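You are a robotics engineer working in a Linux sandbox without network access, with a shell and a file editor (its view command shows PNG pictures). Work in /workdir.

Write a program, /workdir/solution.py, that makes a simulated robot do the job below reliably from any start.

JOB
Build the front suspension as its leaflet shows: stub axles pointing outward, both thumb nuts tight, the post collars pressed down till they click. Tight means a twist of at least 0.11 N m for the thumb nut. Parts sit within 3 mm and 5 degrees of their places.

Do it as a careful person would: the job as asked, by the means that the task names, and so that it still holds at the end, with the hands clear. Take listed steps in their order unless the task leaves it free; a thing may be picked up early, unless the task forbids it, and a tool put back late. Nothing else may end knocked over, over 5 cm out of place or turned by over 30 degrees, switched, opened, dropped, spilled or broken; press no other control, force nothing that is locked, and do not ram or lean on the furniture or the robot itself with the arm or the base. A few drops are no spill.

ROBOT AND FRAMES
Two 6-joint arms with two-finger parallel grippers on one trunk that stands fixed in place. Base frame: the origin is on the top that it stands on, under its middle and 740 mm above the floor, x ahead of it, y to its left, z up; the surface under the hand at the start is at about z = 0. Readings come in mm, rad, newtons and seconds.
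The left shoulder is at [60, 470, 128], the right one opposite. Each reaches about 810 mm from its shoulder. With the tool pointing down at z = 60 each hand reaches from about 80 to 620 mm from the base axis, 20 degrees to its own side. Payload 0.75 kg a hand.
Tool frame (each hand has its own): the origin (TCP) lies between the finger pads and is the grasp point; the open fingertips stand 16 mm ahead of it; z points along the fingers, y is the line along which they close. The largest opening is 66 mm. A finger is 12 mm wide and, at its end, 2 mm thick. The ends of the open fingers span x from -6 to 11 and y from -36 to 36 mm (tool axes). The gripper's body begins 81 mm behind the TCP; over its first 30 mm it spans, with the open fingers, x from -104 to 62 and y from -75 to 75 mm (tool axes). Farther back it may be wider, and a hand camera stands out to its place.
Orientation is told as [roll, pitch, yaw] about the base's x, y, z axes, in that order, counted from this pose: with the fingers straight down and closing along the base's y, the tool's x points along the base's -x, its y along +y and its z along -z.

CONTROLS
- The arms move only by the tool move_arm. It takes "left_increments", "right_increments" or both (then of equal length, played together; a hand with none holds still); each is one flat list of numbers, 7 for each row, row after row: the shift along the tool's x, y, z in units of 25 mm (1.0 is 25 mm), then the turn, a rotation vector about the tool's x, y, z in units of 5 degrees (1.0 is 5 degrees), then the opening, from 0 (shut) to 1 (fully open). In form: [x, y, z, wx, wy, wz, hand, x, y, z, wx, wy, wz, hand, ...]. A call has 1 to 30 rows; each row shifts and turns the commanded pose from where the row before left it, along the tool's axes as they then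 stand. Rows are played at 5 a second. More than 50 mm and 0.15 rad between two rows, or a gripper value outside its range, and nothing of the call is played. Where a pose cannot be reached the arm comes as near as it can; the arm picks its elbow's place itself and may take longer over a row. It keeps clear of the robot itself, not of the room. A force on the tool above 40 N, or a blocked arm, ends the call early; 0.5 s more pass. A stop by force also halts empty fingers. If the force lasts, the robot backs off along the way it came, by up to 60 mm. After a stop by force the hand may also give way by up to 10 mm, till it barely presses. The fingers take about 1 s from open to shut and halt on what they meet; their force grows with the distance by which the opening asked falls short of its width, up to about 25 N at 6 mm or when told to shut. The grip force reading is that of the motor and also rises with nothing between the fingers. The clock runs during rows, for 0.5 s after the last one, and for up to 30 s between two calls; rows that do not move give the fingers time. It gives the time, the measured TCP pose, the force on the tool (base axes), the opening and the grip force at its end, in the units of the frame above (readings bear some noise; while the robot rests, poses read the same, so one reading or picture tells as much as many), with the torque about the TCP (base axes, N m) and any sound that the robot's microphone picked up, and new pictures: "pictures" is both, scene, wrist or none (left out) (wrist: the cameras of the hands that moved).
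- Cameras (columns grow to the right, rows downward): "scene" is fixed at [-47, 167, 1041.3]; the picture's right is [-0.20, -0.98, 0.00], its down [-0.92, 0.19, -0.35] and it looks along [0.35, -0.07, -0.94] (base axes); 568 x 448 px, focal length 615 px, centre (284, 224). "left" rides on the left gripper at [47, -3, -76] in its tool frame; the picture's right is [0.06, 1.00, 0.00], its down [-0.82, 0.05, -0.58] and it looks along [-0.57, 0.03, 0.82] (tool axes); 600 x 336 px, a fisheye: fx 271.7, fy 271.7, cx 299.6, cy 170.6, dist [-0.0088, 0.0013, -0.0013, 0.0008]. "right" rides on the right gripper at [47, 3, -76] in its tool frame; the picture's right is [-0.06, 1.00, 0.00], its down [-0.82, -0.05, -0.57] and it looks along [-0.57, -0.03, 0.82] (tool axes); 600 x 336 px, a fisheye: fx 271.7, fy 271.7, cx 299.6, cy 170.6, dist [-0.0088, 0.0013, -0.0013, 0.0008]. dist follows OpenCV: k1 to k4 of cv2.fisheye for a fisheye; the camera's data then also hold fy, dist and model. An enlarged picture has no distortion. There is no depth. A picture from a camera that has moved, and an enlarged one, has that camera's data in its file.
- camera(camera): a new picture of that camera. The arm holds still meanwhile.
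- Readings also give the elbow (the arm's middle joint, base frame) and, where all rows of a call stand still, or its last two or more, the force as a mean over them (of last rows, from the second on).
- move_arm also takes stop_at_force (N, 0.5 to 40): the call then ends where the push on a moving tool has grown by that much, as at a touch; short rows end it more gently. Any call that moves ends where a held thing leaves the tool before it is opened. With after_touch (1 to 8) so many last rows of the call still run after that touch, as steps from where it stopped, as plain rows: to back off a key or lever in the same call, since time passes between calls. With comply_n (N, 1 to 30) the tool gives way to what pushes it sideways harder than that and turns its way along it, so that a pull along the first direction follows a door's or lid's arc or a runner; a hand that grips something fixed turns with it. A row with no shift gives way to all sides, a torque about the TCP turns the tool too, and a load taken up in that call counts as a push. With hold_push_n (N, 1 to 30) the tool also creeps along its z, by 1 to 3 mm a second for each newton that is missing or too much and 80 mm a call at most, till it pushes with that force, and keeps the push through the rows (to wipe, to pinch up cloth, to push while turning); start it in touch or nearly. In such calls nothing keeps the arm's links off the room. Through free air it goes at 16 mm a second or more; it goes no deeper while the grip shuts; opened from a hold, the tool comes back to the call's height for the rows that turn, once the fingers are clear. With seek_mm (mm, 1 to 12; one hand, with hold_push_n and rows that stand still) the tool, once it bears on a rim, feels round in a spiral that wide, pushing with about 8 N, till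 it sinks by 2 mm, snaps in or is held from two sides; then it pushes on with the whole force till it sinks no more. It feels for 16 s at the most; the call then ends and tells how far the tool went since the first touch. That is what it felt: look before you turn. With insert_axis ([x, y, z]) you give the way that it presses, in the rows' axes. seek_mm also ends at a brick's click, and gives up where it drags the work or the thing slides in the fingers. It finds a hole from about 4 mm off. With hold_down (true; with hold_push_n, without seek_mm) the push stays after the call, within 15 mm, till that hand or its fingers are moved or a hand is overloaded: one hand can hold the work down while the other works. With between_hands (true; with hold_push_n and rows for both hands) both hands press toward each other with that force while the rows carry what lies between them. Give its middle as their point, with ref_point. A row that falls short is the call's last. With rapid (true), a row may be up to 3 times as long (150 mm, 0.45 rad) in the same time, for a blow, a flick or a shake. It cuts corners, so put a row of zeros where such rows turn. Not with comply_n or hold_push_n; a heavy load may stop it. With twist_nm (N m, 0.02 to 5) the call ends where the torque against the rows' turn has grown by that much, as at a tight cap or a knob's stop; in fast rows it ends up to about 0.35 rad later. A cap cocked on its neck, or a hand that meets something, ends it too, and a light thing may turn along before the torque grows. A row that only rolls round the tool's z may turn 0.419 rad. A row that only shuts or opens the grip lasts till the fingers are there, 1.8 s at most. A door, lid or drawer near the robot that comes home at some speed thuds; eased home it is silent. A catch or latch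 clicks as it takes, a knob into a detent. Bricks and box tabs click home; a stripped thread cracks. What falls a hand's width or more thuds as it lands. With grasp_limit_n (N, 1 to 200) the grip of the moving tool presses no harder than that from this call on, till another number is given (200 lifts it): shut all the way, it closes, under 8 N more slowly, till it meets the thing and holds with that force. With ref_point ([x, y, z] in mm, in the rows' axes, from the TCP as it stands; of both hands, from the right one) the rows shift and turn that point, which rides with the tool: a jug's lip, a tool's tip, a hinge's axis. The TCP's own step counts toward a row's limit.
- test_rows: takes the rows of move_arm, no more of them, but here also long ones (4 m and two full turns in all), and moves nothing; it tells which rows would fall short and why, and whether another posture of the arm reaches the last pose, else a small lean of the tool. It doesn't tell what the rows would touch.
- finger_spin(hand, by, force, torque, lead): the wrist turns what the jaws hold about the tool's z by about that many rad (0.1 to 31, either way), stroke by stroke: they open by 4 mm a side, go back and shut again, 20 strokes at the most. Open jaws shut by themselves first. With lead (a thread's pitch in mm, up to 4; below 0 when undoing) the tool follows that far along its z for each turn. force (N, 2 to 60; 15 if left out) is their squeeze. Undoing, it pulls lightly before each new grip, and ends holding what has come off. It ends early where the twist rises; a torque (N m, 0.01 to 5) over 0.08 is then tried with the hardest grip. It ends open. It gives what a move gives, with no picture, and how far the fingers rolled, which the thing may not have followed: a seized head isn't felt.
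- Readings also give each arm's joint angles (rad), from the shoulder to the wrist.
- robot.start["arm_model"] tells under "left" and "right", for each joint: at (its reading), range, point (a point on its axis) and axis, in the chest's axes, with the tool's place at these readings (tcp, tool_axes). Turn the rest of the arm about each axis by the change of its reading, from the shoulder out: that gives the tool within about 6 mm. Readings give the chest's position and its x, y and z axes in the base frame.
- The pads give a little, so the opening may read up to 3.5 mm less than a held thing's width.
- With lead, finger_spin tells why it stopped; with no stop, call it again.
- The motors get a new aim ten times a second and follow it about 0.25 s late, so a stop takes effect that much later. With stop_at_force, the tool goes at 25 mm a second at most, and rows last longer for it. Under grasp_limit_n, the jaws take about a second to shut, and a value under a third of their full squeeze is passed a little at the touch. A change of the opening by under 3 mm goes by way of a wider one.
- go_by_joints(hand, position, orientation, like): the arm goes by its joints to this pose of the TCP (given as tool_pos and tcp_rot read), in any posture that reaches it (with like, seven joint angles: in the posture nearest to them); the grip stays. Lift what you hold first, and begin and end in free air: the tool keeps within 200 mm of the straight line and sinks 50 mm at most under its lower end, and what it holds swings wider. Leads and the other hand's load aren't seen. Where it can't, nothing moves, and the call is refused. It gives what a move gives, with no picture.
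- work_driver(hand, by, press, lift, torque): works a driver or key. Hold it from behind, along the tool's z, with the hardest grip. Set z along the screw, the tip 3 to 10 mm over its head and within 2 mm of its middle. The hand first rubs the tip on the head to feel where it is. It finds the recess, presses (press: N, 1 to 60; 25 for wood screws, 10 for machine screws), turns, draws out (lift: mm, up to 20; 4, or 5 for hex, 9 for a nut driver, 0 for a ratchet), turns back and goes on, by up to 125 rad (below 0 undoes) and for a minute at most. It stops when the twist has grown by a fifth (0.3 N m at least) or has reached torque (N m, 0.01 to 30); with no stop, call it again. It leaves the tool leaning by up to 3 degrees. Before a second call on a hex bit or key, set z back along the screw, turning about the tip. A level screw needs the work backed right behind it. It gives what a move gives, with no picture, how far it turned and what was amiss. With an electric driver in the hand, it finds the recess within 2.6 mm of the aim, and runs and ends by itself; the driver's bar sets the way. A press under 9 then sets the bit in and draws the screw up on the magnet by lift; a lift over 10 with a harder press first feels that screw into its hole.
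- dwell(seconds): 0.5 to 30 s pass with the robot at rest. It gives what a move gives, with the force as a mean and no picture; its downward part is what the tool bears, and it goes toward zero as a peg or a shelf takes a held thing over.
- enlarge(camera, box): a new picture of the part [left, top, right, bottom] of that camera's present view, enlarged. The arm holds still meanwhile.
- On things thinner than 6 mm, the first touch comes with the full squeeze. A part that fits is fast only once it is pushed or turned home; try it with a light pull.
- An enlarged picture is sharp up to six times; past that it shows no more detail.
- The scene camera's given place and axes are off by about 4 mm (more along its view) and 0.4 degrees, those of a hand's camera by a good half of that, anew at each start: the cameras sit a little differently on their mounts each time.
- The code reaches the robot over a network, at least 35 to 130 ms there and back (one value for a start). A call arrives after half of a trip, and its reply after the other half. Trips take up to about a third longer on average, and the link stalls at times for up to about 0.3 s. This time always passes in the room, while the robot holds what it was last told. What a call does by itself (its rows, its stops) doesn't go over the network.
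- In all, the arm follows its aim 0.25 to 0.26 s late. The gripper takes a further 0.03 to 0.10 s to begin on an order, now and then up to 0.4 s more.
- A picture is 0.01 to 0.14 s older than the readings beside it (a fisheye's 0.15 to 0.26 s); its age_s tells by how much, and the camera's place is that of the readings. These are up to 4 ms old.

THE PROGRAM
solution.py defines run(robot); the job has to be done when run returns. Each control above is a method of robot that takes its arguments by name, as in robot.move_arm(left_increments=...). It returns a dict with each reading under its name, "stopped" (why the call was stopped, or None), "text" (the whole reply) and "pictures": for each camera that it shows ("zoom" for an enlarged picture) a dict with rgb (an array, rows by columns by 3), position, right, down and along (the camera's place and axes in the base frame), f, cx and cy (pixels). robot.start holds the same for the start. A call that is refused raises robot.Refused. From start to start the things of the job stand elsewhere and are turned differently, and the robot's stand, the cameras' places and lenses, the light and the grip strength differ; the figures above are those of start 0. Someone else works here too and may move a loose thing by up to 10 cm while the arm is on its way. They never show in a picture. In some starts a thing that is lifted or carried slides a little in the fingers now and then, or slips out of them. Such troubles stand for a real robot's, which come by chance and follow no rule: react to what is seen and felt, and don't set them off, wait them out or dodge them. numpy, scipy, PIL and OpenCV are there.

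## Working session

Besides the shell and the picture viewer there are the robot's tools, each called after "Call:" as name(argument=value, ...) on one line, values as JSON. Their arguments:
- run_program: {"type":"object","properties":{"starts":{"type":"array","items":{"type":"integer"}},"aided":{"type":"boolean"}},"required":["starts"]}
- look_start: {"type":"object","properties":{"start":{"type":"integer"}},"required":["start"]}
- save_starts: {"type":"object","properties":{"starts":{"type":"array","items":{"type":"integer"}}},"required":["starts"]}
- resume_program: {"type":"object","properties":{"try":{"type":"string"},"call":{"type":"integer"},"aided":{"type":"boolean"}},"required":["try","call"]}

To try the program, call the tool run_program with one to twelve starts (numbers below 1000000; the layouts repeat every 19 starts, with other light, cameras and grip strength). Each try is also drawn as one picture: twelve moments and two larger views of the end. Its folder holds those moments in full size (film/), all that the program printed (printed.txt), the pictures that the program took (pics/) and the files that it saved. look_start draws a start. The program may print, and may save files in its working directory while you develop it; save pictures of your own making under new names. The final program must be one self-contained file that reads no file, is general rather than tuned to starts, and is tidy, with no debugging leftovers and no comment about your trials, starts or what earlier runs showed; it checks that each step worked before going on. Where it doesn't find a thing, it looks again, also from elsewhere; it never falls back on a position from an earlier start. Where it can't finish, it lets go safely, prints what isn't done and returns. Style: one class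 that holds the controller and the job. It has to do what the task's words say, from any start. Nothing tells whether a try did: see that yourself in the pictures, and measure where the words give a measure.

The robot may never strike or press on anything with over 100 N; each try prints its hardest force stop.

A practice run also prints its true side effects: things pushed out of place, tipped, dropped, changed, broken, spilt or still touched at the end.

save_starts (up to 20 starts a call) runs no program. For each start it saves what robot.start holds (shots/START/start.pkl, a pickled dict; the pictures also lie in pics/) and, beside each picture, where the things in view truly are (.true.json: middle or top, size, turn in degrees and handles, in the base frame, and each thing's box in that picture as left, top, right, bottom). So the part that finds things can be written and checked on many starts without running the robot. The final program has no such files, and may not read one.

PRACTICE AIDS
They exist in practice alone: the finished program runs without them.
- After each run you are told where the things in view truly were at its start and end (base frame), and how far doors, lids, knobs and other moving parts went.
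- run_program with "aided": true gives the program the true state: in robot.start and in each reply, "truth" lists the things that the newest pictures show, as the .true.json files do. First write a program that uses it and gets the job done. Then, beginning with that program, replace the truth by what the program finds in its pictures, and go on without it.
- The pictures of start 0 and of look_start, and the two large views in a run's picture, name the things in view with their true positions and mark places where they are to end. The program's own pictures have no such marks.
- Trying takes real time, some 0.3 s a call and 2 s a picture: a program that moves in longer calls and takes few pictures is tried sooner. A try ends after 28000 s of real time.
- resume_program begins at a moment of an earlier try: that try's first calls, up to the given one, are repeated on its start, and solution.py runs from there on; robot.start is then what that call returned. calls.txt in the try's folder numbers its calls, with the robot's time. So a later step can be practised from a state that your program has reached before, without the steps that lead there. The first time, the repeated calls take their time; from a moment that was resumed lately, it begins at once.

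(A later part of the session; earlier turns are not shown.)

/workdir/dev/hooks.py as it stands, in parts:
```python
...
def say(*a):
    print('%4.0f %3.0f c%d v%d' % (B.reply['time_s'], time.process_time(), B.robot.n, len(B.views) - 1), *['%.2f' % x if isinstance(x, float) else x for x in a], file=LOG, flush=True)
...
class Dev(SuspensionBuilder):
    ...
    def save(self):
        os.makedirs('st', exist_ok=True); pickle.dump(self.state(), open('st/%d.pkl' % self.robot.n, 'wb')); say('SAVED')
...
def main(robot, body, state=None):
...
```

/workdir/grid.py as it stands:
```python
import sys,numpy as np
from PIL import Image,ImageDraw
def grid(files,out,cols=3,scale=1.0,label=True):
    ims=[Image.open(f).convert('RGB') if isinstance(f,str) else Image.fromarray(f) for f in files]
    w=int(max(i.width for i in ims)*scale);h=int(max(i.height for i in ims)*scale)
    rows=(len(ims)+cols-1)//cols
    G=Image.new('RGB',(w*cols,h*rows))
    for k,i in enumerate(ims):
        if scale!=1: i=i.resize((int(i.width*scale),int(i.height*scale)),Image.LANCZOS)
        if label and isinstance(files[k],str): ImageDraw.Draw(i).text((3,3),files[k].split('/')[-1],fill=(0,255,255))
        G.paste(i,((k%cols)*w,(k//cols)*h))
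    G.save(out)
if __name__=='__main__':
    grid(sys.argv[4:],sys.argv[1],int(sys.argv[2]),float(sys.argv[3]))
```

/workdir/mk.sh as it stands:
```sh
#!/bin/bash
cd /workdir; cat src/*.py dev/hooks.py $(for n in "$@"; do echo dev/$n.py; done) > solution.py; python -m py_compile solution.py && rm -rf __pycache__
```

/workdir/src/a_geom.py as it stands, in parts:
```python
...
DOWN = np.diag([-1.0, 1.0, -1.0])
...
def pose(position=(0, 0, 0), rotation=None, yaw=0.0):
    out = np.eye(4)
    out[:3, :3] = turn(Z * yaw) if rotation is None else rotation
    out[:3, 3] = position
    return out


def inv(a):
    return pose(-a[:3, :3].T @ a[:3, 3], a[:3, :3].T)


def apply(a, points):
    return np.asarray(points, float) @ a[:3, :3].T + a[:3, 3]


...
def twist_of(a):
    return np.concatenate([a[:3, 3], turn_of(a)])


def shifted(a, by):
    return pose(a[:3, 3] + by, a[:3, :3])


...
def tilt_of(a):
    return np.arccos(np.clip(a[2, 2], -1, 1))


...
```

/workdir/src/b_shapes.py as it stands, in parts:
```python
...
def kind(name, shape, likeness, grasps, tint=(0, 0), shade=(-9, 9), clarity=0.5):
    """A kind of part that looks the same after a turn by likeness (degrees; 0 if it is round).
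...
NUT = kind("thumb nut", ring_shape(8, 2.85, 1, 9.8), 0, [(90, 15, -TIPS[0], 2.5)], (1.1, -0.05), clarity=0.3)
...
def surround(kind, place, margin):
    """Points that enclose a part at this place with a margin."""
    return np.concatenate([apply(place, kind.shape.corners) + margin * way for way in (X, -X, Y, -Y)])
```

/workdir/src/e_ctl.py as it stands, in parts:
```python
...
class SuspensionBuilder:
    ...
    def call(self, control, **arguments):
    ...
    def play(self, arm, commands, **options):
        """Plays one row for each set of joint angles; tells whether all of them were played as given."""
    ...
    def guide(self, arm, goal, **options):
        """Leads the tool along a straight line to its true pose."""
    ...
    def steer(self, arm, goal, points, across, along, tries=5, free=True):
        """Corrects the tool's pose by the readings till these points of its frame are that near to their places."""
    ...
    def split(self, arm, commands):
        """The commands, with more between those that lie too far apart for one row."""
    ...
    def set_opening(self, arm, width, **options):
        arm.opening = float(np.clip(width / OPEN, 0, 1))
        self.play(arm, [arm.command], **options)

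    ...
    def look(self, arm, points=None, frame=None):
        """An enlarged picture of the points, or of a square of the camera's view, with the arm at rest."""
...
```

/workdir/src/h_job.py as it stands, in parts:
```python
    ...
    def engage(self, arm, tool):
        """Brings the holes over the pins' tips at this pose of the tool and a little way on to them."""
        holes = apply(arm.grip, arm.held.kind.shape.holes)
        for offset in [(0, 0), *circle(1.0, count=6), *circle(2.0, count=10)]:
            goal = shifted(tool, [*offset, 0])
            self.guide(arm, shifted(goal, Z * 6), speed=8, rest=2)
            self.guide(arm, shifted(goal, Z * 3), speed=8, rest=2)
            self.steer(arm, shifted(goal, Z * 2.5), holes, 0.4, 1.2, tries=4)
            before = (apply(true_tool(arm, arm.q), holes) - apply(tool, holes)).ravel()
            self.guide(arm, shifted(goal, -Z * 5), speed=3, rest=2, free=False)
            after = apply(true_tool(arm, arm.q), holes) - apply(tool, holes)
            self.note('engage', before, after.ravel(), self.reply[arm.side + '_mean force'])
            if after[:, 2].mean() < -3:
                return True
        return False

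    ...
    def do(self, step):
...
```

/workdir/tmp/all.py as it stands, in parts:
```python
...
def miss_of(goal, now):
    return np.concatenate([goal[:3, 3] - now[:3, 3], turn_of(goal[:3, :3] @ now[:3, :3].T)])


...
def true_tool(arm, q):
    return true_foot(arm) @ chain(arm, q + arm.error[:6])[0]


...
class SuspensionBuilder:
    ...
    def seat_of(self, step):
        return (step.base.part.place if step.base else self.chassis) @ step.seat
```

View /workdir/runs/014_start35/film.png

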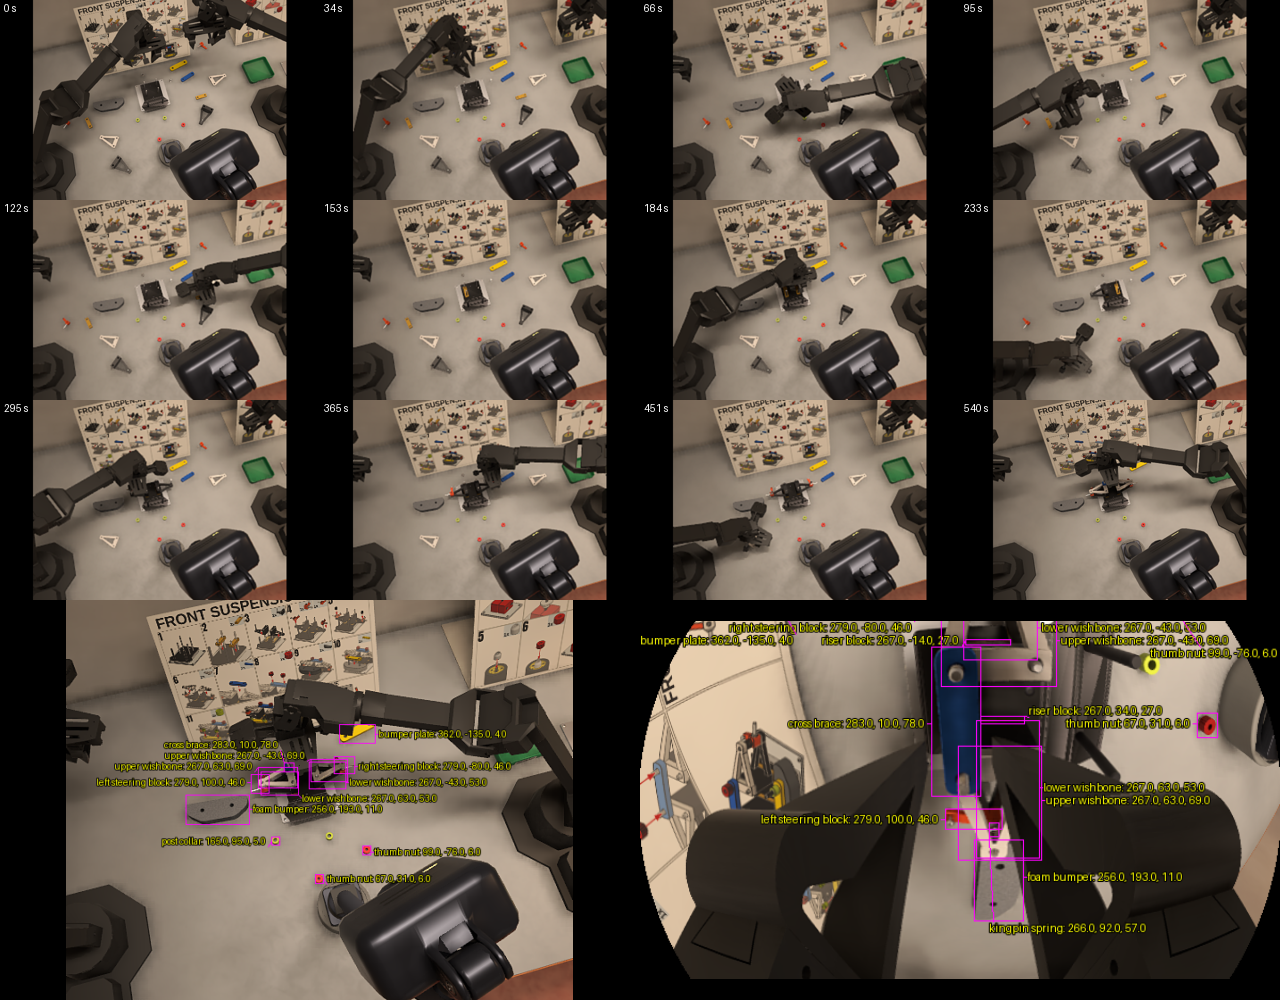

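```bash
cd /workdir && for s in 31 22 36; do echo == $s; grep -E "plan|engage|STOP|SOUND|missing|inspect.* 0\.[012]" runs/014_start$s/log.txt | cut -c1-170 | sed 's/  */ /g'; done; tail -3 runs/014_start35/calls.txt | cut -c1-200; head -3 runs/014_start35/calls.txt | cut -c1-200
```

```text
== 31
 117 32 c47 v20 missing []
 117 32 c47 v20 plan riser block [189.96 200.1 0. ] left 0.00 False
 123 32 c49 v21 inspect riser block 0.52 [ 0.28 -1.02 -0.76] [-0.19 0.24 0.02 -0.02 -0.08 -0.27]
 147 33 c66 v24 engage [-0.29 -0.23 3.11 -0.29 -0.22 3.1 ] [ 0.09 0.53 -2.35 0.09 0.47 -2.56] [1.14, -2.39, 3.84]
 158 33 c73 v24 engage [ 1.12 -0.12 2.3 1.12 -0.24 2.29] [ 0.3 -0.52 -1.58 0.3 -0.44 -1.63] [-0.13, -1.35, 9.5]
 169 33 c80 v24 engage [ 0.82 0.01 4.14 0.82 -0.04 4.14] [-0.31 0.44 -4.89 -0.31 0.37 -4.88] [1.09, -2.16, 3.94]
 177 33 c84 v25 plan riser block [ 410.25 -200.48 0. ] right 0.00 False
 183 34 c87 v26 inspect riser block 0.56 [ 0.28 -0.94 -0.55] [-0.25 -0.26 0.24 0.02 -0.02 -0.11]
 212 34 c105 v29 engage [0.66 1.88 4.71 0.66 1.91 4.55] [0.77 1.74 1.33 0.77 1.79 1.14] [-0.35, -0.08, -2.76]
 222 34 c112 v29 engage [2.32 0.83 3.11 2.32 0.84 3.08] [ 2.91 1.17 0.25 2.91 1.22 -0. ] [9.22, 17.39, 6.52]
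 233 34 c119 v29 engage [2.22 1.23 3.19 2.23 1.17 2.94] [ 1.63 1.37 -0.25 1.63 1.42 -0.56] [9.48, 17.16, 6.26]
 244 35 c126 v29 engage [0.44 2.27 5.16 0.44 2.28 5.06] [ 0.64 1.87 -0.39 0.64 1.87 -0.74] [10.14, 20.0, 4.9]
 254 35 c133 v29 engage [-0.14 1.28 3.87 -0.14 1.46 3.72] [-0.7 -0.29 -3.45 -0.7 -0.06 -3.53] [8.82, 18.1, 1.59]
 263 35 c137 v30 plan lower wishbone [184.54 320.37 0. ] left 2.62 True
 273 36 c140 v31 inspect lower wishbone 0.66 [ 0. 0.01 -0.53] [-0.69 -0.21 0.33 -0.08 -0.07 -0.13]
 297 36 c153 v32 plan lower wishbone [127.95 140.61 0. ] left 0.00 False
 299 36 c155 v33 inspect lower wishbone 0.46 [ 0.06 -0.03 -1.5 ] [ 0.32 -0.15 -0.32 0.23 0.13 0.09]
 322 37 c169 v36 engage [ 0.04 -0.34 2.19 0.04 -0.34 2.16] [-0.05 -0.13 -3.11 -0.05 -0.03 -3.02] [4.54, -5.84, 2.37]
 330 37 c173 v37 plan lower wishbone [ 63.82 -131.6 0. ] right 0.97 False
 337 38 c176 v38 inspect lower wishbone 0.47 [ 0.06 -0.03 -1.34] [ 0.47 -0.19 -1.13 0.01 0.1 0.01]
 365 39 c195 v41 engage [ 0.18 0.03 -2.46 0.18 -0.01 -2.37] [-1.11 -0.15 -4.38 -1.11 -0.23 -4.22] [8.63, 19.6, 2.06]
 373 39 c199 v42 plan left steering block [ 252.26 -146.35 0. ] right 0.00 True
 378 40 c201 v43 inspect left steering block 0.46 [ 0.9 -0.71 -0.66] [-0.21 0.03 0.03 0.05 -0.06 -1.8 ]
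 402 40 c214 v44 plan left steering block [145.01 -27.82 0. ] left 0.30 False
 413 41 c217 v45 inspect left steering block 0.43 [ 0.95 -0.81 -0.8 ] [ 0.2 0.65 -0.4 -0.1 0.1 -0.08]
 444 42 c236 v48 engage [-0.58 0.37 2.62] [-0.88 0.73 -6.57] [-0.26, 0.66, 3.52]
 450 42 c240 v49 plan right steering block [ 215.4 -227.34 0. ] right 1.24 False
 460 42 c243 v50 inspect right steering block 0.44 [ 0.88 -0.53 -0.48] [-0.06 -0.27 -0.05 0.03 0.11 -0.44]
 489 43 c261 v53 engage [0.39 0.43 3.84] [-0.19 -0.38 -5.57] [0.93, 0.64, 3.12]
 496 44 c265 v54 plan kingpin spring [210.86 -2.71 0. ] left 0.00 False
 505 45 c268 v55 inspect kingpin spring 0.38 [0.03 0.01 0.05] [-0.68 -1.38 -0.51 0. -0.15 1.97]
 530 46 c284 v58 engage [0.27 0.13 1.92] [ 0.33 -0.11 -4.57] [0.87, -0.56, 3.34]
 535 47 c288 v59 plan kingpin spring [81.05 54.32 0. ] right 1.55 False
 544 48 c291 v60 inspect kingpin spring 0.32 [0.01 0.02 0.22] [-0.2 -1.4 -1.19 0.03 -0.14 -2.89]
 573 49 c310 v63 engage [ 0.27 -0.71 1.09] [ 0.31 -0.44 -5.1 ] [5.51, 8.77, 2.08]
 579 49 c314 v64 plan upper wishbone [340.27 209.99 0. ] left 0.00 False
 586 49 c317 v65 inspect upper wishbone 0.50 [ 0.03 -0.04 0.25] [-0.52 0.07 0.88 -0.3 -0.15 0.06]
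 612 50 c335 v68 engage [ 0.21 -0.64 0.67 0.22 -0.67 0.63 0.26 -0.66 0.72] [ 0.67 -1.72 -1.3 0.66 -1.57 -1.12 0.39 -1.65 -1.3 ] [0.89, -1.32, 11.99]
 619 50 c340 v68 engage [ 1.15 -0.01 2.31 1.15 0.03 2.36 1.08 0.01 2.28] [ 1.7 -1.19 -0.34 1.7 -1.17 -0.16 1.66 -1.18 -0.77] [-0.08, -1.57, 7.49]
 630 50 c347 v68 engage [0.58 0.31 2.77 0.58 0.22 2.89 0.74 0.27 2.59] [ 0.12 -0.17 -4.78 0.12 -0.13 -4.75 0.04 -0.15 -4.8 ] [0.01, -1.84, 5.5]
 636 51 c351 v69 plan upper wishbone [ 296.69 -211.39 0. ] right 0.00 False
 643 51 c354 v70 inspect upper wishbone 0.53 [ 0.02 -0.04 0.2 ] [ 1.23 0.27 0.56 -0.27 -0.02 0.12]
 670 52 c372 v73 engage [-0.04 -0.18 2.56 -0.04 -0.28 2.53 0.14 -0.22 2.28] [-0.9 0.03 -4.43 -0.9 -0.14 -4.55 -0.59 -0.05 -4.46] [5.31, 10.97, 2.71]
 676 53 c376 v74 plan cross brace [ 536.21 -203.88 0. ] right 3.44 True
 686 53 c379 v75 inspect cross brace 0.64 [-0.58 0.63 -0.03] [ 0.13 -0.14 0.55 -0. 0.01 0.21]
 714 54 c392 v76 plan cross brace [130.36 -21.1 0. ] left 0.00 False
 725 55 c395 v77 inspect cross brace 0.54 [-0.66 0.61 -0.59] [ 0.62 0.79 -0.45 -0. -0.08 0.1 ]
 752 55 c414 v80 engage [ 0.1 -0.02 0.36 0.18 -0.02 0.41] [-0.21 0.26 -3.41 -0.17 0.26 -3.45] [2.69, -4.89, 3.55]
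== 22
 149 42 c59 v25 missing []
 149 42 c59 v25 plan riser block [ 91.66 -50.39 0. ] left 0.44 False
 155 43 c61 v26 inspect riser block 0.50 [ 0.27 -0.84 0.04] [-0.27 0.95 -0.79 -0.01 -0.11 0.27]
 183 43 c80 v29 engage [-0.19 -0.5 2.26 -0.19 -0.44 2.29] [ 0.28 -0.44 -2.82 0.28 -0.38 -2.85] [0.82, -2.56, 4.23]
 194 43 c87 v29 engage [ 0.59 -0.48 4.23 0.59 -0.39 4.13] [-0.43 0.29 -6.03 -0.43 0.22 -6.03] [-0.51, 0.21, 2.49]
 204 44 c91 v30 plan riser block [ 77.28 106.88 0. ] left 0.00 False
 207 44 c93 v31 inspect riser block 0.57 [ 0.25 -0.86 -0.06] [-0.16 0.57 -0.59 0.04 -0.01 -0.15]
 234 44 c112 v34 engage [-0.16 2.62 0.41 -0.16 2.95 0.59] [ 0.17 -0.01 -5.49 0.17 0.05 -5.46] [1.59, -2.41, 3.48]
 243 45 c116 v35 plan lower wishbone [209.05 279.42 0. ] left 0.00 False
 247 45 c118 v36 inspect lower wishbone 0.51 [ 0.02 0.02 -0.95] [ 0.35 -0.56 -0.19 -0.1 -0.15 0.17]
 274 46 c136 v39 engage [0.1 0.34 2.75 0.1 0.48 2.72] [-0.4 0.18 -7.35 -0.4 0.1 -7.34] [5.82, -11.42, 2.09]
 283 46 c140 v40 plan lower wishbone [ 57.89 -165.7 0. ] right 0.99 False
 292 46 c143 v41 inspect lower wishbone 0.55 [ 0.02 0.01 -1.18] [-0.02 -0.14 -0.27 -0.19 -0.23 0.03]
 326 47 c163 v44 engage [-1.01 -0.4 1.03 -1.01 -0.37 1.01] [-0.87 1.45 -0.86 -0.87 1.45 -0.83] [4.84, 9.58, 3.92]
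 334 47 c168 v44 engage [ 1.02 -0.22 1.82 1.02 -0.25 1.87] [ 0.3 0.55 -4.18 0.3 0.44 -4.28] [2.53, 5.01, 4.24]
 341 47 c172 v45 plan left steering block [218.81 184.07 0. ] left 1.26 False
 358 48 c176 v46 inspect left steering block 0.41 [ 0.91 -0.56 -0.76] [-0.32 1.17 -0.05 -0.02 0.15 0.18]
 386 49 c193 v49 engage [-1.22 0.76 2.13] [-0.55 0.61 -5.26] [1.76, -0.8, 3.62]
 393 49 c197 v50 plan right steering block [ 254.36 -270.97 0. ] right 0.00 False
 401 49 c200 v51 inspect right steering block 0.49 [ 0.95 -0.79 -0.76] [ 0.13 0.08 -0.05 -0.01 -0.05 0.06]
 428 50 c219 v54 engage [0.22 0.23 3.58] [-0.06 -0.57 -4.58] [1.91, 2.06, 4.12]
 435 51 c223 v55 plan kingpin spring [396.79 124.13 0. ] left 0.00 False
 443 51 c226 v56 inspect kingpin spring 0.30 [ 0.02 -0.01 -0.2 ] [-1.39 -2.17 0.07 0.06 -0.07 -0.94]
 469 52 c243 v59 engage [0.28 0.26 1.63] [-0.2 -0.13 -3.46] [1.71, -2.54, 3.8]
 475 53 c247 v60 plan kingpin spring [164.19 -74.56 0. ] right 0.00 False
 482 53 c250 v61 inspect kingpin spring 0.53 [-0. -0. 0.21] [-0.5 -1.07 -1.18 -0.07 -0.17 -1.83]
 505 54 c265 v64 engage [-0.05 -0.1 1.74] [ 0.29 -1.22 -4.36] [1.42, 2.97, 3.92]
 511 54 c269 v65 plan upper wishbone [323.54 171.07 0. ] left 0.00 False
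 517 55 c272 v66 inspect upper wishbone 0.49 [ 0.04 -0.04 0.2 ] [-0.08 -0.24 0.56 -0.26 -0.07 0.01]
 543 56 c290 v69 engage [-0.34 0.19 3.37 -0.34 0.23 3.4 -0.41 0.21 3.34] [ 0.21 -0.54 -5.09 0.21 -0.5 -5.09 0.13 -0.52 -5.36] [0.94, -2.18, 3.85]
 550 56 c294 v70 plan upper wishbone [ 344.86 -222.73 0. ] right 0.00 False
 556 56 c297 v71 inspect upper wishbone 0.57 [ 0.03 -0.03 0.25] [ 0.3 0.01 0.54 -0.19 -0.09 0.15]
 582 57 c315 v74 engage [-0.88 1.24 1.59 -0.88 1.3 1.54 -0.99 1.27 1.61] [-0.19 0.54 -4.09 -0.19 0.53 -4.01 -0.18 0.54 -4.01] [1.6, 4.18, 4.48]
 588 58 c319 v75 plan cross brace [393.79 -86.06 0. ] right 0.00 False
 593 58 c321 v76 inspect cross brace 0.64 [-0.69 0.62 -0.66] [-0.53 0.57 -0.01 0.01 -0.02 0.06]
 620 59 c340 v79 engage [-1.24 -1.69 -0.53 -1.13 -1.7 -0.95] [-0.27 -0.79 -7.19 -0.28 -0.79 -7.08] [10.11, 18.8, 3.86]
== 36
 230 68 c98 v43 missing []
 230 68 c98 v43 plan riser block [287.82 -98.4 0. ] left 2.68 False
 242 69 c101 v44 inspect riser block 0.60 [ 0.23 -0.83 -0.23] [-0.45 -0.25 -0.86 0.01 -0.03 -0.03]
 269 70 c120 v47 engage [-0.62 0.51 0.89 -0.62 0.54 0.74] [-0.15 -0.43 -3.41 -0.15 -0.54 -3.45] [1.58, -1.48, 4.99]
 278 70 c124 v48 plan riser block [ 138.16 -144.5 0. ] right 0.00 False
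 285 70 c127 v49 inspect riser block 0.61 [ 0.28 -1.06 -0.45] [-0.55 0.16 -0.3 -0.01 0.02 0.25]
 308 71 c143 v52 engage [-1.04 -0.9 1.32 -1.04 -0.88 1.15] [ 0.44 0.73 -4.8 0.44 0.64 -4.65] [7.17, 9.4, 3.79]
 316 71 c147 v53 plan lower wishbone [268.2 172.54 0. ] left 0.00 False
 322 71 c150 v54 inspect lower wishbone 0.53 [ 0.02 0.01 -0.58] [ 0.08 -0.07 -0.27 0.23 0.03 0.03]
 345 72 c165 v57 engage [-0.28 0.08 2.93 -0.28 0.05 2.87] [-0.04 0.24 -4.31 -0.04 0.4 -4.19] [6.6, -8.57, 2.48]
 353 72 c169 v58 plan lower wishbone [ 200.3 -284.35 0. ] right 1.73 False
 362 73 c172 v59 inspect lower wishbone 0.59 [ 0.04 -0.02 -0.83] [ 0.08 0.52 -0.52 -0.03 0.15 0.03]
 385 74 c187 v62 engage [-0.2 -0.2 2.91 -0.2 -0.18 2.86] [-0.21 -0.33 -3.77 -0.21 -0.39 -3.88] [7.36, 12.99, 1.54]
 393 74 c191 v63 plan left steering block [163.1 311. 0. ] left 1.68 False
 399 74 c194 v64 inspect left steering block 0.40 [ 0.86 -0.45 -0.22] [ 0.81 0.56 -0.11 -0.05 0.19 -0.42]
 424 75 c209 v67 engage [0.3 0.25 1.83] [-0.74 -0.73 -5.14] [1.0, -0.37, 4.46]
 430 75 c213 v68 plan right steering block [ 378.01 -120.85 0. ] right 0.00 False
 439 76 c216 v69 inspect right steering block 0.44 [ 0.95 -0.67 -0.61] [ 0.61 0.07 -0.03 0.09 -0.01 0.49]
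 461 76 c232 v72 engage [ 0.13 -0.23 1.93] [-0.07 -0.41 -6.65] [-3.68, -6.2, 4.23]
 467 77 c236 v73 plan kingpin spring [248.61 104.79 0. ] left 0.00 False
 475 78 c239 v74 inspect kingpin spring 0.40 [ 0.02 -0.01 0.05] [ 0.44 -0.13 -0.99 -0.04 -0.04 -1.42]
 502 79 c258 v77 engage [0.82 0.1 3.35] [ 0.51 0.83 -4.34] [1.28, -0.76, 3.46]
 508 79 c262 v78 plan kingpin spring [ 543.78 -238.51 0. ] right 1.04 False
 515 80 c265 v79 inspect kingpin spring 0.02 [0. 0. 0.02] [-5.04 -9.29 -0.04 0. -0. -1.91]
306 537.8 s move_arm
307 539.8 s move_arm
308 539.9 s enlarge
1 2.4 s move_arm
2 5.6 s move_arm
3 5.7 s enlarge
```

```bash
cd /workdir && cat > dev/x_nut.py <<'E'
def engage(self, arm, tool):
    holes = apply(arm.grip, arm.held.kind.shape.holes)
    self.guide(arm, shifted(tool, Z * 6), speed=8, rest=2)
    self.guide(arm, shifted(tool, Z * 3), speed=8, rest=2)
    self.steer(arm, shifted(tool, Z * 2.5), holes, 0.4, 1.2, tries=4)
    say('before', apply(true_tool(arm, arm.q), holes) - apply(tool, holes), 'grip', twist_of(arm.grip)[:3], 'tilt', np.degrees(tilt_of(true_tool(arm, arm.q) @ pose(rotation=DOWN))))
    self.save()
    self.guide(arm, shifted(tool, -Z * 5), speed=3, rest=2, free=False)
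    say('after', apply(true_tool(arm, arm.q), holes) - apply(tool, holes), self.reply[arm.side + '_mean force'])
    self.look(arm, surround(NUT, true_tool(arm, arm.q) @ arm.grip, 8))
    return True
def tighten(self, arm, step, tool):
    self.save()
    for k in range(4):
        r = self.call('finger_spin', hand=arm.side, by=6.3, force=15, torque=0.13, lead=0.8)
        say(r['text'].replace('\n', ' | ')[:900] if k == 0 else r['text'].split('\n')[0:2], {k: v for k, v in r.items() if not k.startswith(('left', 'right', 'text', 'pic', 'chest'))})
        say(miss_of(true_tool(arm, arm.q), tool) * [1, 1, 1, 57, 57, 57], arm.width, arm.q)
        self.look(arm, surround(NUT, self.seat_of(step) @ pose(Z * 6), 10))
Dev.engage, Dev.tighten = engage, tighten
def body(b):
    b.do(b.steps[11])
def run(robot): main(robot, body, '/workdir/runs/014_start35/st/308.pkl')
E
./mk.sh x_nut
```

```text
(no output)
```

Call:
resume_program(try="014_start35", call=308)

```text
start 35: the program ran to its end; ended at 742 s after 28 calls; force stops 0; side effects: fs upper0 is still touched; fs lower1 is still touched; fs brace is still touched; picture: runs/015_start35/film.png
truly, at the start (base frame, mm): riser block middle [206.0, 287.0, 4.0], turned -76.0 degrees; lower wishbone middle [1.0, 191.0, 23.0], turned -138.0 degrees; left steering block middle [230.0, 382.0, 9.0], turned -46.0 degrees; kingpin spring middle [357.0, 27.0, 6.0], turned 178.0 degrees; upper wishbone middle [118.0, 224.0, 4.0], turned 56.0 degrees; riser block middle [197.0, -184.0, 4.0], turned 3.0 degrees; lower wishbone middle [111.0, -167.0, 23.0], turned 139.0 degrees; right steering block middle [422.0, -262.0, 9.0], turned 113.0 degrees; kingpin spring middle [301.0, -81.0, 6.0], turned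 -81.0 degrees; upper wishbone middle [257.0, -282.0, 4.0], turned -80.0 degrees; cross brace middle [299.0, -157.0, 4.0], turned 109.0 degrees; foam bumper middle [256.0, 193.0, 11.0], turned -95.0 degrees; bumper plate middle [362.0, -135.0, 4.0], turned 104.0 degrees; thumb nut middle [67.0, 31.0, 6.0], turned -64.0 degrees; post collar middle [165.0, 95.0, 5.0], turned -70.0 degrees; thumb nut middle [99.0, -76.0, 6.0], turned -41.0 degrees
truly, at the end (base frame, mm): riser block middle [267.0, -14.0, 27.0], turned -90.0 degrees; lower wishbone middle [267.0, -43.0, 53.0], turned -90.0 degrees; left steering block middle [279.0, 100.0, 47.0], turned -89.0 degrees; kingpin spring middle [267.0, 92.0, 59.0], turned -112.0 degrees; upper wishbone middle [268.0, 63.0, 70.0], turned 88.0 degrees; riser block middle [267.0, 34.0, 27.0], turned -91.0 degrees; lower wishbone middle [267.0, 63.0, 53.0], turned 89.0 degrees; right steering block middle [279.0, -81.0, 46.0], turned -91.0 degrees; kingpin spring middle [267.0, -73.0, 58.0], turned 14.0 degrees; upper wishbone middle [267.0, -43.0, 69.0], turned -90.0 degrees; cross brace middle [283.0, 10.0, 79.0], turned 91.0 degrees; foam bumper middle [256.0, 193.0, 11.0], turned -95.0 degrees; bumper plate middle [362.0, -135.0, 4.0], turned 104.0 degrees; thumb nut middle [67.0, 31.0, 6.0], turned -64.0 degrees; post collar middle [165.0, 95.0, 5.0], turned -70.0 degrees; thumb nut middle [283.0, 34.0, 91.0], turned -96.0 degrees
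wall 942 cpu 4
```

```bash
cd /workdir && cat runs/015_start35/log.txt | cut -c1-1100; cat runs/015_start35/calls.txt | tail -12; ls runs/015_start35/pics; python grid.py tmp/g.png 3 0.7 $(ls runs/015_start35/pics/*zoom.png | tail -9)
```

```text
 540   2 c308 v-1 plan thumb nut [ 98.94 -74.49   0.  ] left 0.00 False
 549   2 c311 v0 inspect thumb nut 0.38 [ 1.41 -0.15 -0.81] [-0.05 -0.32  0.38 -0.07  0.15 -6.59]
 559   2 c318 v0 grasp 14.70 [ 0.43  0.25  0.87 -0.06  0.1  -0.25] 33.30
 561   2 c320 v1 grip thumb nut 0.37 108.10 [ 0.01  0.05  0.04  0.11  0.5  -0.05]
 566   3 c322 v2 grip thumb nut 0.35 108.10 [ 0.11 -0.01 -0.39 -0.06 -0.06 -0.02]
 566   3 c323 v3 chassis 0.72 570.91 [0.19 0.45 0.67 0.12 0.06 0.09]
 570   3 c326 v3 before [[ 0.03 -0.09  3.53]] grip [-0.32  0.05 17.3 ] tilt 0.63
 570   3 c326 v3 SAVED
 572   3 c327 v3 after [[-0.26 -0.11 -4.15]] [1.58, -3.75, 4.63]
 572   3 c328 v4 SAVED
 609   3 c329 v4 STOP finger_spin the arm has no room for the strokes []
 609   3 c329 v4 time_s: 609.1 | left_tool_pos: [277.9, 32.0, 111.9] | left_tcp_rot: [0.035, -0.007, 2.62] | left_force: [-2.9, 0.6, -0.2] | left_torque: [-0.17, -0.13, 0.06] | left_grip_width: 15.0 | left_gripper_force: 12.9 | left_joint angles: [1.096, 0.482, 0.0, 1.272, 0.033, 1.374, -2.574] | left_elbow: [147.9, 299.8, 366.0] | right_tool_pos: [334.2, -396.6, 201.9] | right_tcp_rot: [-0.021, -0.014, 0.332] | right_force: [1.4, 0.9, 0.2] | right_torque: [0.01, -0.02, 0.01] | right_grip_width: 22.4 | right_gripper_force: 0.1 | right_joint angles: [0.276, -0.253, 0.0, 1.93, -0.021, 1.452, -0.054] | right_elbow: [42.9, -475.0, 433.1] | chest position: [-0.0, -0.1, 127.8] | chest axes: [[1.0, 0.0, 0.0], [0.0, 1.0, 0.0], [0.0, 0.0, 1.0]] | fingers rolled: 2.688 | strokes: 5 | stopped: the arm has no room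 for the strokes {'stopped': 'the arm has no room for the strokes', 'time_s': 609.1, 'fingers rolled': 2.688, 'strokes': 5}
 609   3 c329 v4 [  -2.62    0.89    7.41   -0.04    0.87 -150.08] 15.00 [ 1.1   0.48  1.27  0.03  1.37 -2.57]
 690   3 c331 v5 ['time_s: 689.5', 'left_tool_pos: [276.9, 27.6, 89.4]'] {'stopped': None, 'time_s': 689.5, 'fingers rolled': 3.944, 'strokes': 5}
 690   3 c331 v5 [  -3.35   -3.24  -15.05    0.12    2.35 -161.56] 65.60 [ 1.11  0.52  1.28  0.02  1.34 -2.77]
 740   4 c333 v6 STOP finger_spin the grip shut on nothing []
 740   4 c333 v6 ['time_s: 740.2', 'left_tool_pos: [277.1, 24.4, 77.5]'] {'stopped': 'the grip shut on nothing', 'time_s': 740.2, 'fingers rolled': 0.017, 'strokes': 1}
 740   4 c333 v6 [  -3.01   -6.3   -26.95    0.17    2.93 -178.56] 25.40 [ 1.11  0.54  1.28  0.02  1.32 -3.06]
 742   4 c335 v7 STOP finger_spin the jaws are shut, and hold nothing []
 742   4 c335 v7 ['time_s: 742.4', 'left_tool_pos: [277.7, 24.3, 77.7]'] {'stopped': 'the jaws are shut, and hold nothing', 'time_s': 742.4, 'fingers rolled': 0.0, 'strokes': 0}
 742   4 c335 v7 [  -2.4    -6.4   -26.74    0.67    2.99 -178.1 ] 24.30 [ 1.11  0.54  1.28  0.01  1.32 -3.05]
325 569.0 s move_arm
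326 570.4 s move_arm
327 572.2 s move_arm
328 572.2 s enlarge
329 609.1 s finger_spin
330 609.2 s enlarge
331 689.5 s finger_spin
332 689.6 s enlarge
333 740.2 s finger_spin
334 740.2 s enlarge
335 742.4 s finger_spin
336 742.5 s enlarge
351_zoom.json
351_zoom.png
354_zoom.json
354_zoom.png
364_zoom.json
364_zoom.png
366_zoom.json
366_zoom.png
367_zoom.json
367_zoom.png
372_zoom.json
372_zoom.png
375_zoom.json
375_zoom.png
378_zoom.json
378_zoom.png
381_zoom.json
381_zoom.png
383_zoom.json
383_zoom.png
```

View /workdir/tmp/g.png

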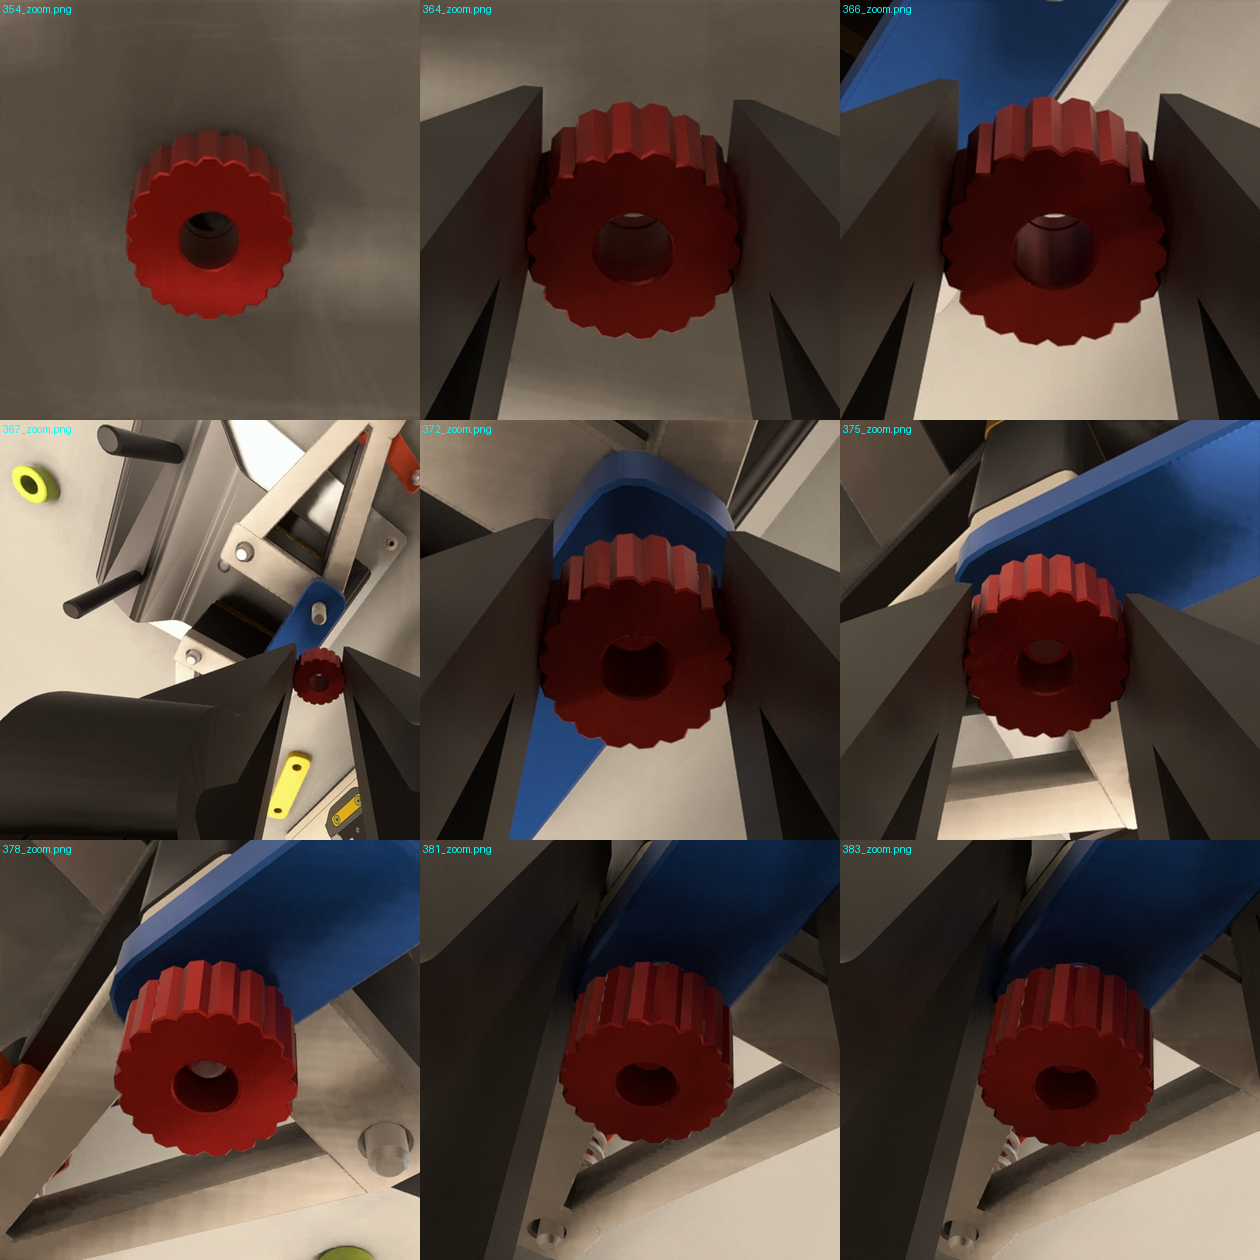

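```bash
cd /workdir && cat > dev/x_nut2.py <<'E'
def body(b):
    arm = b.arms[0]; step = b.steps[11]; seat = b.seat_of(step); E5 = np.eye(6)[5]
    def show(tag):
        t = true_tool(arm, arm.q)
        say(tag, 'pos', apply(inv(seat) @ t, arm.grip[:3, 3]), 'q5 %.3f' % arm.q[5], 'lag', (arm.command - arm.q) * 1000, 'T', b.reply['left_torque'], 'F', b.reply['left_force'], arm.width, b.reply['left_gripper_force'])
    def roll(by, n, **o):
        b.play(arm, [arm.command + E5 * by * k / n for k in range(1, n + 1)] + [arm.command + E5 * by] * 2, **o)
    say(arm.limits[5], arm.axes[5], arm.home[:3, 2]); sense = np.sign(arm.axes[5] @ arm.home[:3, 2])
    show('start')
    b.guide(arm, shifted(true_tool(arm, arm.q), -4 * Z), speed=3, rest=2, free=False); show('pushed')
    b.set_opening(arm, 0, grasp_limit_n=8); show('light')
    for stroke in range(9):
        n = 0
        while sense * arm.command[5] < 2.0:
            roll(sense * 0.7, 5); show('turn')
            n += abs(b.reply['left_torque'][2]) > 0.1
            if n > 1: break
        if n > 1: break
        b.set_opening(arm, 23); show('open'); b.save()
        b.look(arm, surround(NUT, seat @ pose(Z * 4), 10))
        roll(-sense * 4.2, 30); show('back')
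        b.guide(arm, shifted(true_tool(arm, arm.q), -0.5 * Z), speed=3, rest=2, free=False)
        b.set_opening(arm, 0); show('shut')
    b.save()
    b.look(arm, surround(NUT, seat @ pose(Z * 4), 10))
def run(robot): main(robot, body, '/workdir/runs/015_start35/st/328.pkl')
E
./mk.sh x_nut2
```

```text
(no output)
```

Call:
resume_program(try="015_start35", call=328)

```text
start 35: the program ran to its end; ended at 678 s after 53 calls; force stops 0; side effects: none; picture: runs/016_start35/film.png
truly, at the start (base frame, mm): riser block middle [206.0, 287.0, 4.0], turned -76.0 degrees; lower wishbone middle [1.0, 191.0, 23.0], turned -138.0 degrees; left steering block middle [230.0, 382.0, 9.0], turned -46.0 degrees; kingpin spring middle [357.0, 27.0, 6.0], turned 178.0 degrees; upper wishbone middle [118.0, 224.0, 4.0], turned 56.0 degrees; riser block middle [197.0, -184.0, 4.0], turned 3.0 degrees; lower wishbone middle [111.0, -167.0, 23.0], turned 139.0 degrees; right steering block middle [422.0, -262.0, 9.0], turned 113.0 degrees; kingpin spring middle [301.0, -81.0, 6.0], turned -81.0 degrees; upper wishbone middle [257.0, -282.0, 4.0], turned -80.0 degrees; cross brace middle [299.0, -157.0, 4.0], turned 109.0 degrees; foam bumper middle [256.0, 193.0, 11.0], turned -95.0 degrees; bumper plate middle [362.0, -135.0, 4.0], turned 104.0 degrees; thumb nut middle [67.0, 31.0, 6.0], turned -64.0 degrees; post collar middle [165.0, 95.0, 5.0], turned -70.0 degrees; thumb nut middle [99.0, -76.0, 6.0], turned -41.0 degrees
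truly, at the end (base frame, mm): riser block middle [267.0, -14.0, 27.0], turned -90.0 degrees; lower wishbone middle [267.0, -43.0, 53.0], turned -90.0 degrees; left steering block middle [279.0, 100.0, 46.0], turned -88.0 degrees; kingpin spring middle [266.0, 92.0, 58.0], turned -111.0 degrees; upper wishbone middle [267.0, 63.0, 69.0], turned 90.0 degrees; riser block middle [267.0, 34.0, 27.0], turned -90.0 degrees; lower wishbone middle [267.0, 63.0, 53.0], turned 90.0 degrees; right steering block middle [279.0, -81.0, 46.0], turned -91.0 degrees; kingpin spring middle [267.0, -73.0, 57.0], turned 14.0 degrees; upper wishbone middle [267.0, -43.0, 69.0], turned -90.0 degrees; cross brace middle [283.0, 10.0, 78.0], turned 90.0 degrees; foam bumper middle [256.0, 193.0, 11.0], turned -95.0 degrees; bumper plate middle [362.0, -135.0, 4.0], turned 104.0 degrees; thumb nut middle [67.0, 31.0, 6.0], turned -64.0 degrees; post collar middle [165.0, 95.0, 5.0], turned -70.0 degrees; thumb nut middle [283.0, 34.0, 91.0], turned -90.0 degrees
wall 262 cpu 2
```

```bash
cd /workdir && cat runs/016_start35/log.txt | sed 's/  */ /g' | cut -c1-200
```

```text
 572 1 c328 v-1 [-3.01 3.01] [ 0.01 -0.01 1. ] [-0.01 0.01 -1. ]
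 572 1 c328 v-1 start pos [-0.02 0.21 7.55] q5 0.055 lag [ 3.14 17.57 1.25 0.77 -0.11 8.89] T [0.24, 0.12, -0.04] F [1.2, -3.9, 4.3] 14.60 33.00
 574 1 c329 v-1 pushed pos [-0.01 -0.45 5.24] q5 0.056 lag [ 2.75 15.51 7.58 0.87 -5.02 7.22] T [0.27, 0.13, -0.05] F [2.3, -4.5, 11.3] 14.60 33.30
 575 1 c330 v-1 light pos [ 0.06 -0.48 4.93] q5 0.053 lag [ 3.75 15.9 5.85 -1.2 -2.64 9.76] T [0.3, 0.06, -0.03] F [2.3, -6.1, 9.7] 15.20 8.40
 577 1 c331 v-1 turn pos [-0.53 -0.35 3.93] q5 -0.634 lag [ 3.16 17.24 0.21 -0.88 2.71 -3.13] T [-0.3, -0.07, 0.04] F [-2.2, 3.8, 2.5] 15.00 8.40
 579 1 c332 v-1 turn pos [-0.76 -0.14 3.74] q5 -1.336 lag [ 3.25 16.18 1.32 -0.67 1.05 -0.75] T [0.29, 0.05, 0.04] F [2.7, -5.5, 7.9] 15.20 8.10
 581 1 c333 v-1 turn pos [-0.97 0.15 3.63] q5 -2.037 lag [ 3.41 17.16 -0.67 -1.24 3.08 -0.31] T [-0.14, 0.04, 0.05] F [-1.2, 1.9, 3.8] 15.20 8.60
 582 1 c334 v-1 open pos [-0.9 0.39 1.26] q5 -2.039 lag [ 3.73 10.7 1.96 -1.32 0.12 2.03] T [0.2, 0.15, 0.02] F [2.4, -4.1, 3.1] 23.20 0.00
 582 1 c334 v-1 SAVED
 590 1 c337 v0 back pos [-0.85 2.29 -0.69] q5 2.151 lag [ 3.86 9.4 -2.57 -0.67 -0.68 11.51] T [-0.22, -0.15, 0.0] F [-4.1, 8.2, -0.6] 23.20 0.10
 592 1 c339 v0 shut pos [ 0.51 1.53 -0.9 ] q5 2.152 lag [ 4.19 10.26 1.32 1.32 6.06 7.36] T [-0.22, -0.19, 0.04] F [-2.7, 4.3, 0.1] 15.20 7.00
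 594 1 c340 v0 turn pos [ 1.62 0.71 -1.01] q5 1.463 lag [ 4.86 9.85 1.61 2.13 10.3 -3.41] T [0.08, 0.07, 0.08] F [3.3, -4.7, 1.8] 15.20 7.50
 596 1 c341 v0 turn pos [ 0.6 -0.21 -0.93] q5 0.762 lag [ 1.46 9.99 1.73 4.06 10.58 -2.79] T [-0.33, -0.1, 0.03] F [-1.1, 2.3, -0.7] 15.20 7.30
 598 1 c342 v0 turn pos [-0.21 0.13 -1.13] q5 0.059 lag [2.34 9.46 1.93 0.46 6.56 0.16] T [0.01, -0.02, 0.0] F [1.4, -3.0, 3.0] 15.00 6.70
 600 1 c343 v0 turn pos [-0.03 0.28 -1.31] q5 -0.636 lag [ 3.07 8.8 2.37 1.15 6.05 -4.44] T [0.08, -0.06, 0.04] F [2.1, -5.2, 5.9] 15.20 6.90
 602 1 c344 v0 turn pos [ 0.65 0.92 -1.41] q5 -1.344 lag [ 5.44 10.73 -1.22 0.85 9.99 3.53] T [0.24, 0.02, 0.07] F [3.8, -5.5, 4.9] 15.00 6.50
 604 1 c345 v0 turn pos [ 1.15 0.27 -1.33] q5 -2.039 lag [ 5.94 9.39 1.27 0.48 12.01 -1.87] T [-0.22, -0.19, 0.07] F [-1.2, 1.9, 0.5] 15.00 7.10
 605 1 c346 v0 open pos [ 0.83 2.65 -1.15] q5 -2.042 lag [6.43 9.9 0.99 3.21 1.86 0.91] T [-0.27, -0.13, 0.02] F [-0.6, 3.4, 4.7] 22.90 0.00
 605 1 c346 v0 SAVED
 613 1 c349 v1 back pos [-19.97 -5.29 -2.92] q5 2.144 lag [-27.75 9.26 -3.49 -26.56 -0.37 15.21] T [0.04, 0.24, -0.11] F [-10.2, -2.1, 3.0] 22.20 0.10
 616 1 c351 v1 shut pos [-19.44 -5.29 -3.81] q5 2.149 lag [-1.27 11.87 -3.7 2.69 7.39 3.26] T [-0.23, -0.09, -0.01] F [0.2, -1.6, 2.5] 0.60 0.10
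 618 1 c352 v1 turn pos [-19.19 -4.87 -4.39] q5 1.454 lag [-0.82 10.07 -2.72 3.03 4.09 -2.25] T [0.23, 0.09, 0.03] F [1.3, -3.8, 3.0] 0.50 0.00
 620 1 c353 v1 turn pos [-19.33 -4.9 -4.7 ] q5 0.757 lag [ 0.39 9.81 -3.41 -0.01 3.6 -5.65] T [0.17, 0.01, 0.05] F [2.6, -5.1, 7.0] 0.80 0.90
 622 1 c354 v1 turn pos [-19.15 -4.35 -4.87] q5 0.053 lag [ 1.02 9.85 -4.1 1.54 1.82 -1.57] T [-0.1, -0.04, 0.02] F [-2.7, 3.8, -0.4] 0.50 0.00
 624 1 c355 v1 turn pos [-19.64 -3.44 -5.04] q5 -0.643 lag [ 2.37 9.37 -4.06 -0.48 -2.79 -5.23] T [-0.15, -0.08, 0.06] F [-3.4, 6.3, 0.7] 0.20 0.10
 626 1 c356 v1 turn pos [-23.03 -4.15 -4.97] q5 -1.348 lag [-1.91 10.31 -5.48 -5.73 -3.82 0.28] T [0.09, 0.05, 0.04] F [-4.4, 4.9, 0.9] 0.30 0.00
 628 1 c357 v1 turn pos [-21.29 -3.86 -4.95] q5 -2.045 lag [ 0.51 9.27 -3.65 -3.15 -2.58 -2.84] T [-0.22, -0.17, 0.07] F [-5.1, 6.8, 0.5] 0.80 1.00
 629 1 c358 v1 open pos [-20.76 -4.84 -5.18] q5 -2.054 lag [ 0.48 9.2 -4.23 -2.83 3.37 6.16] T [0.2, 0.2, 0.05] F [1.1, -3.7, 2.4] 22.70 0.10
 629 1 c358 v1 SAVED
 637 1 c361 v2 back pos [-21.6 -5.52 -4.93] q5 2.141 lag [-2.14 8.61 -2.29 -5.02 2.96 11.31] T [0.03, 0.07, -0.07] F [-2.9, 3.2, -0.5] 23.00 0.60
 640 1 c363 v2 shut pos [-21.15 -5.75 -5.14] q5 2.144 lag [ 0.04 11.19 -1.34 -1.01 5.05 4.34] T [0.11, 0.14, -0.01] F [1.4, -3.5, 3.2] 0.00 22.20
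 642 1 c364 v2 turn pos [-20.56 -5.04 -5.41] q5 1.449 lag [ 0.46 10.77 -1.54 1.45 2.46 -0.83] T [-0.24, -0.11, 0.0] F [-1.9, 3.0, 0.7] 0.00 22.10
 644 1 c365 v2 turn pos [-20.14 -4.85 -5.89] q5 0.746 lag [ 1.52 10.16 -2.24 1.54 2.24 1.89] T [0.18, 0.08, 0.03] F [0.0, -2.3, 2.2] 0.00 22.00
 646 1 c366 v2 turn pos [-20.71 -4.72 -6.59] q5 0.052 lag [ 1.88 10.24 -4.83 -0.42 3.26 -3.4 ] T [0.21, 0.14, 0.02] F [1.0, -3.8, 3.2] 0.00 21.90
 648 1 c367 v2 turn pos [-21.13 -4.34 -6.87] q5 -0.652 lag [ 1.59 10.11 -5.61 0.53 2.08 -0.17] T [-0.18, -0.02, 0.03] F [-3.3, 4.9, -0.6] 0.00 22.10
 650 1 c368 v2 turn pos [-23.19 -4.8 -6.68] q5 -1.350 lag [-1.39 8.59 -2.48 -1.45 -2.77 -1.3 ] T [0.24, 0.14, 0.02] F [-2.1, 3.3, 0.7] 0.00 21.80
 652 1 c369 v2 turn pos [-21.96 -4.97 -6.78] q5 -2.051 lag [ 0.56 8.68 -2.97 -0.93 2.13 -0.33] T [0.02, -0.07, 0.05] F [-1.2, 1.1, 2.6] 0.00 21.90
 653 1 c370 v2 open pos [-22.05 -4.5 -6.76] q5 -2.049 lag [-0.01 7.64 -1.15 0.97 -2.1 -2.36] T [-0.26, -0.03, 0.04] F [-3.6, 9.2, -2.1] 23.00 0.10
 653 1 c370 v2 SAVED
 661 2 c373 v3 back pos [-23.9 -4.73 -7.6 ] q5 2.128 lag [-3.7 7.15 -3.18 -2.34 -1.1 20.08] T [0.28, 0.1, -0.21] F [-0.5, -2.3, 4.0] 23.80 3.00
 668 2 c375 v3 shut pos [-27.49 -2.72 -7.95] q5 2.127 lag [-3.86 10.7 -3.77 -4.46 -9.04 9.2 ] T [0.29, 0.07, -0.1] F [-3.4, 3.4, 7.2] 16.00 5.10
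 670 2 c376 v3 turn pos [-32.24 -3.93 -7.82] q5 1.445 lag [-10.93 10.63 -3.33 -11.72 -14.53 -9.05] T [-0.07, 0.11, 0.11] F [-8.7, 6.8, 6.2] 13.00 6.00
 672 2 c377 v3 turn pos [-25.61 -2.6 -8.34] q5 0.742 lag [-2.62 11. -5.4 0.84 -6.17 -6.36] T [-0.03, 0.0, 0.05] F [-4.2, 6.3, 2.9] 5.00 6.80
 674 2 c378 v3 turn pos [-28.51 -7.36 -8.51] q5 0.037 lag [-7.54 10.15 -4.33 -8.85 6.34 -0.98] T [-0.19, -0.04, 0.09] F [-3.8, -0.2, 1.0] 5.00 8.00
 676 2 c379 v3 turn pos [-34.31 -9.12 -8.39] q5 -0.662 lag [-14.56 10.17 -4.22 -19.93 2.95 -2.09] T [-0.07, -0.05, 0.04] F [-6.3, -2.5, 5.5] 5.00 6.70
 678 2 c380 v3 turn pos [-40.8 -6.84 -8.34] q5 -1.353 lag [-21.67 11.49 -6.94 -26.35 -14.25 -11.28] T [-0.18, 0.17, 0.26] F [-12.6, 9.3, 6.8] 5.10 7.50
 678 2 c380 v3 SAVED
```

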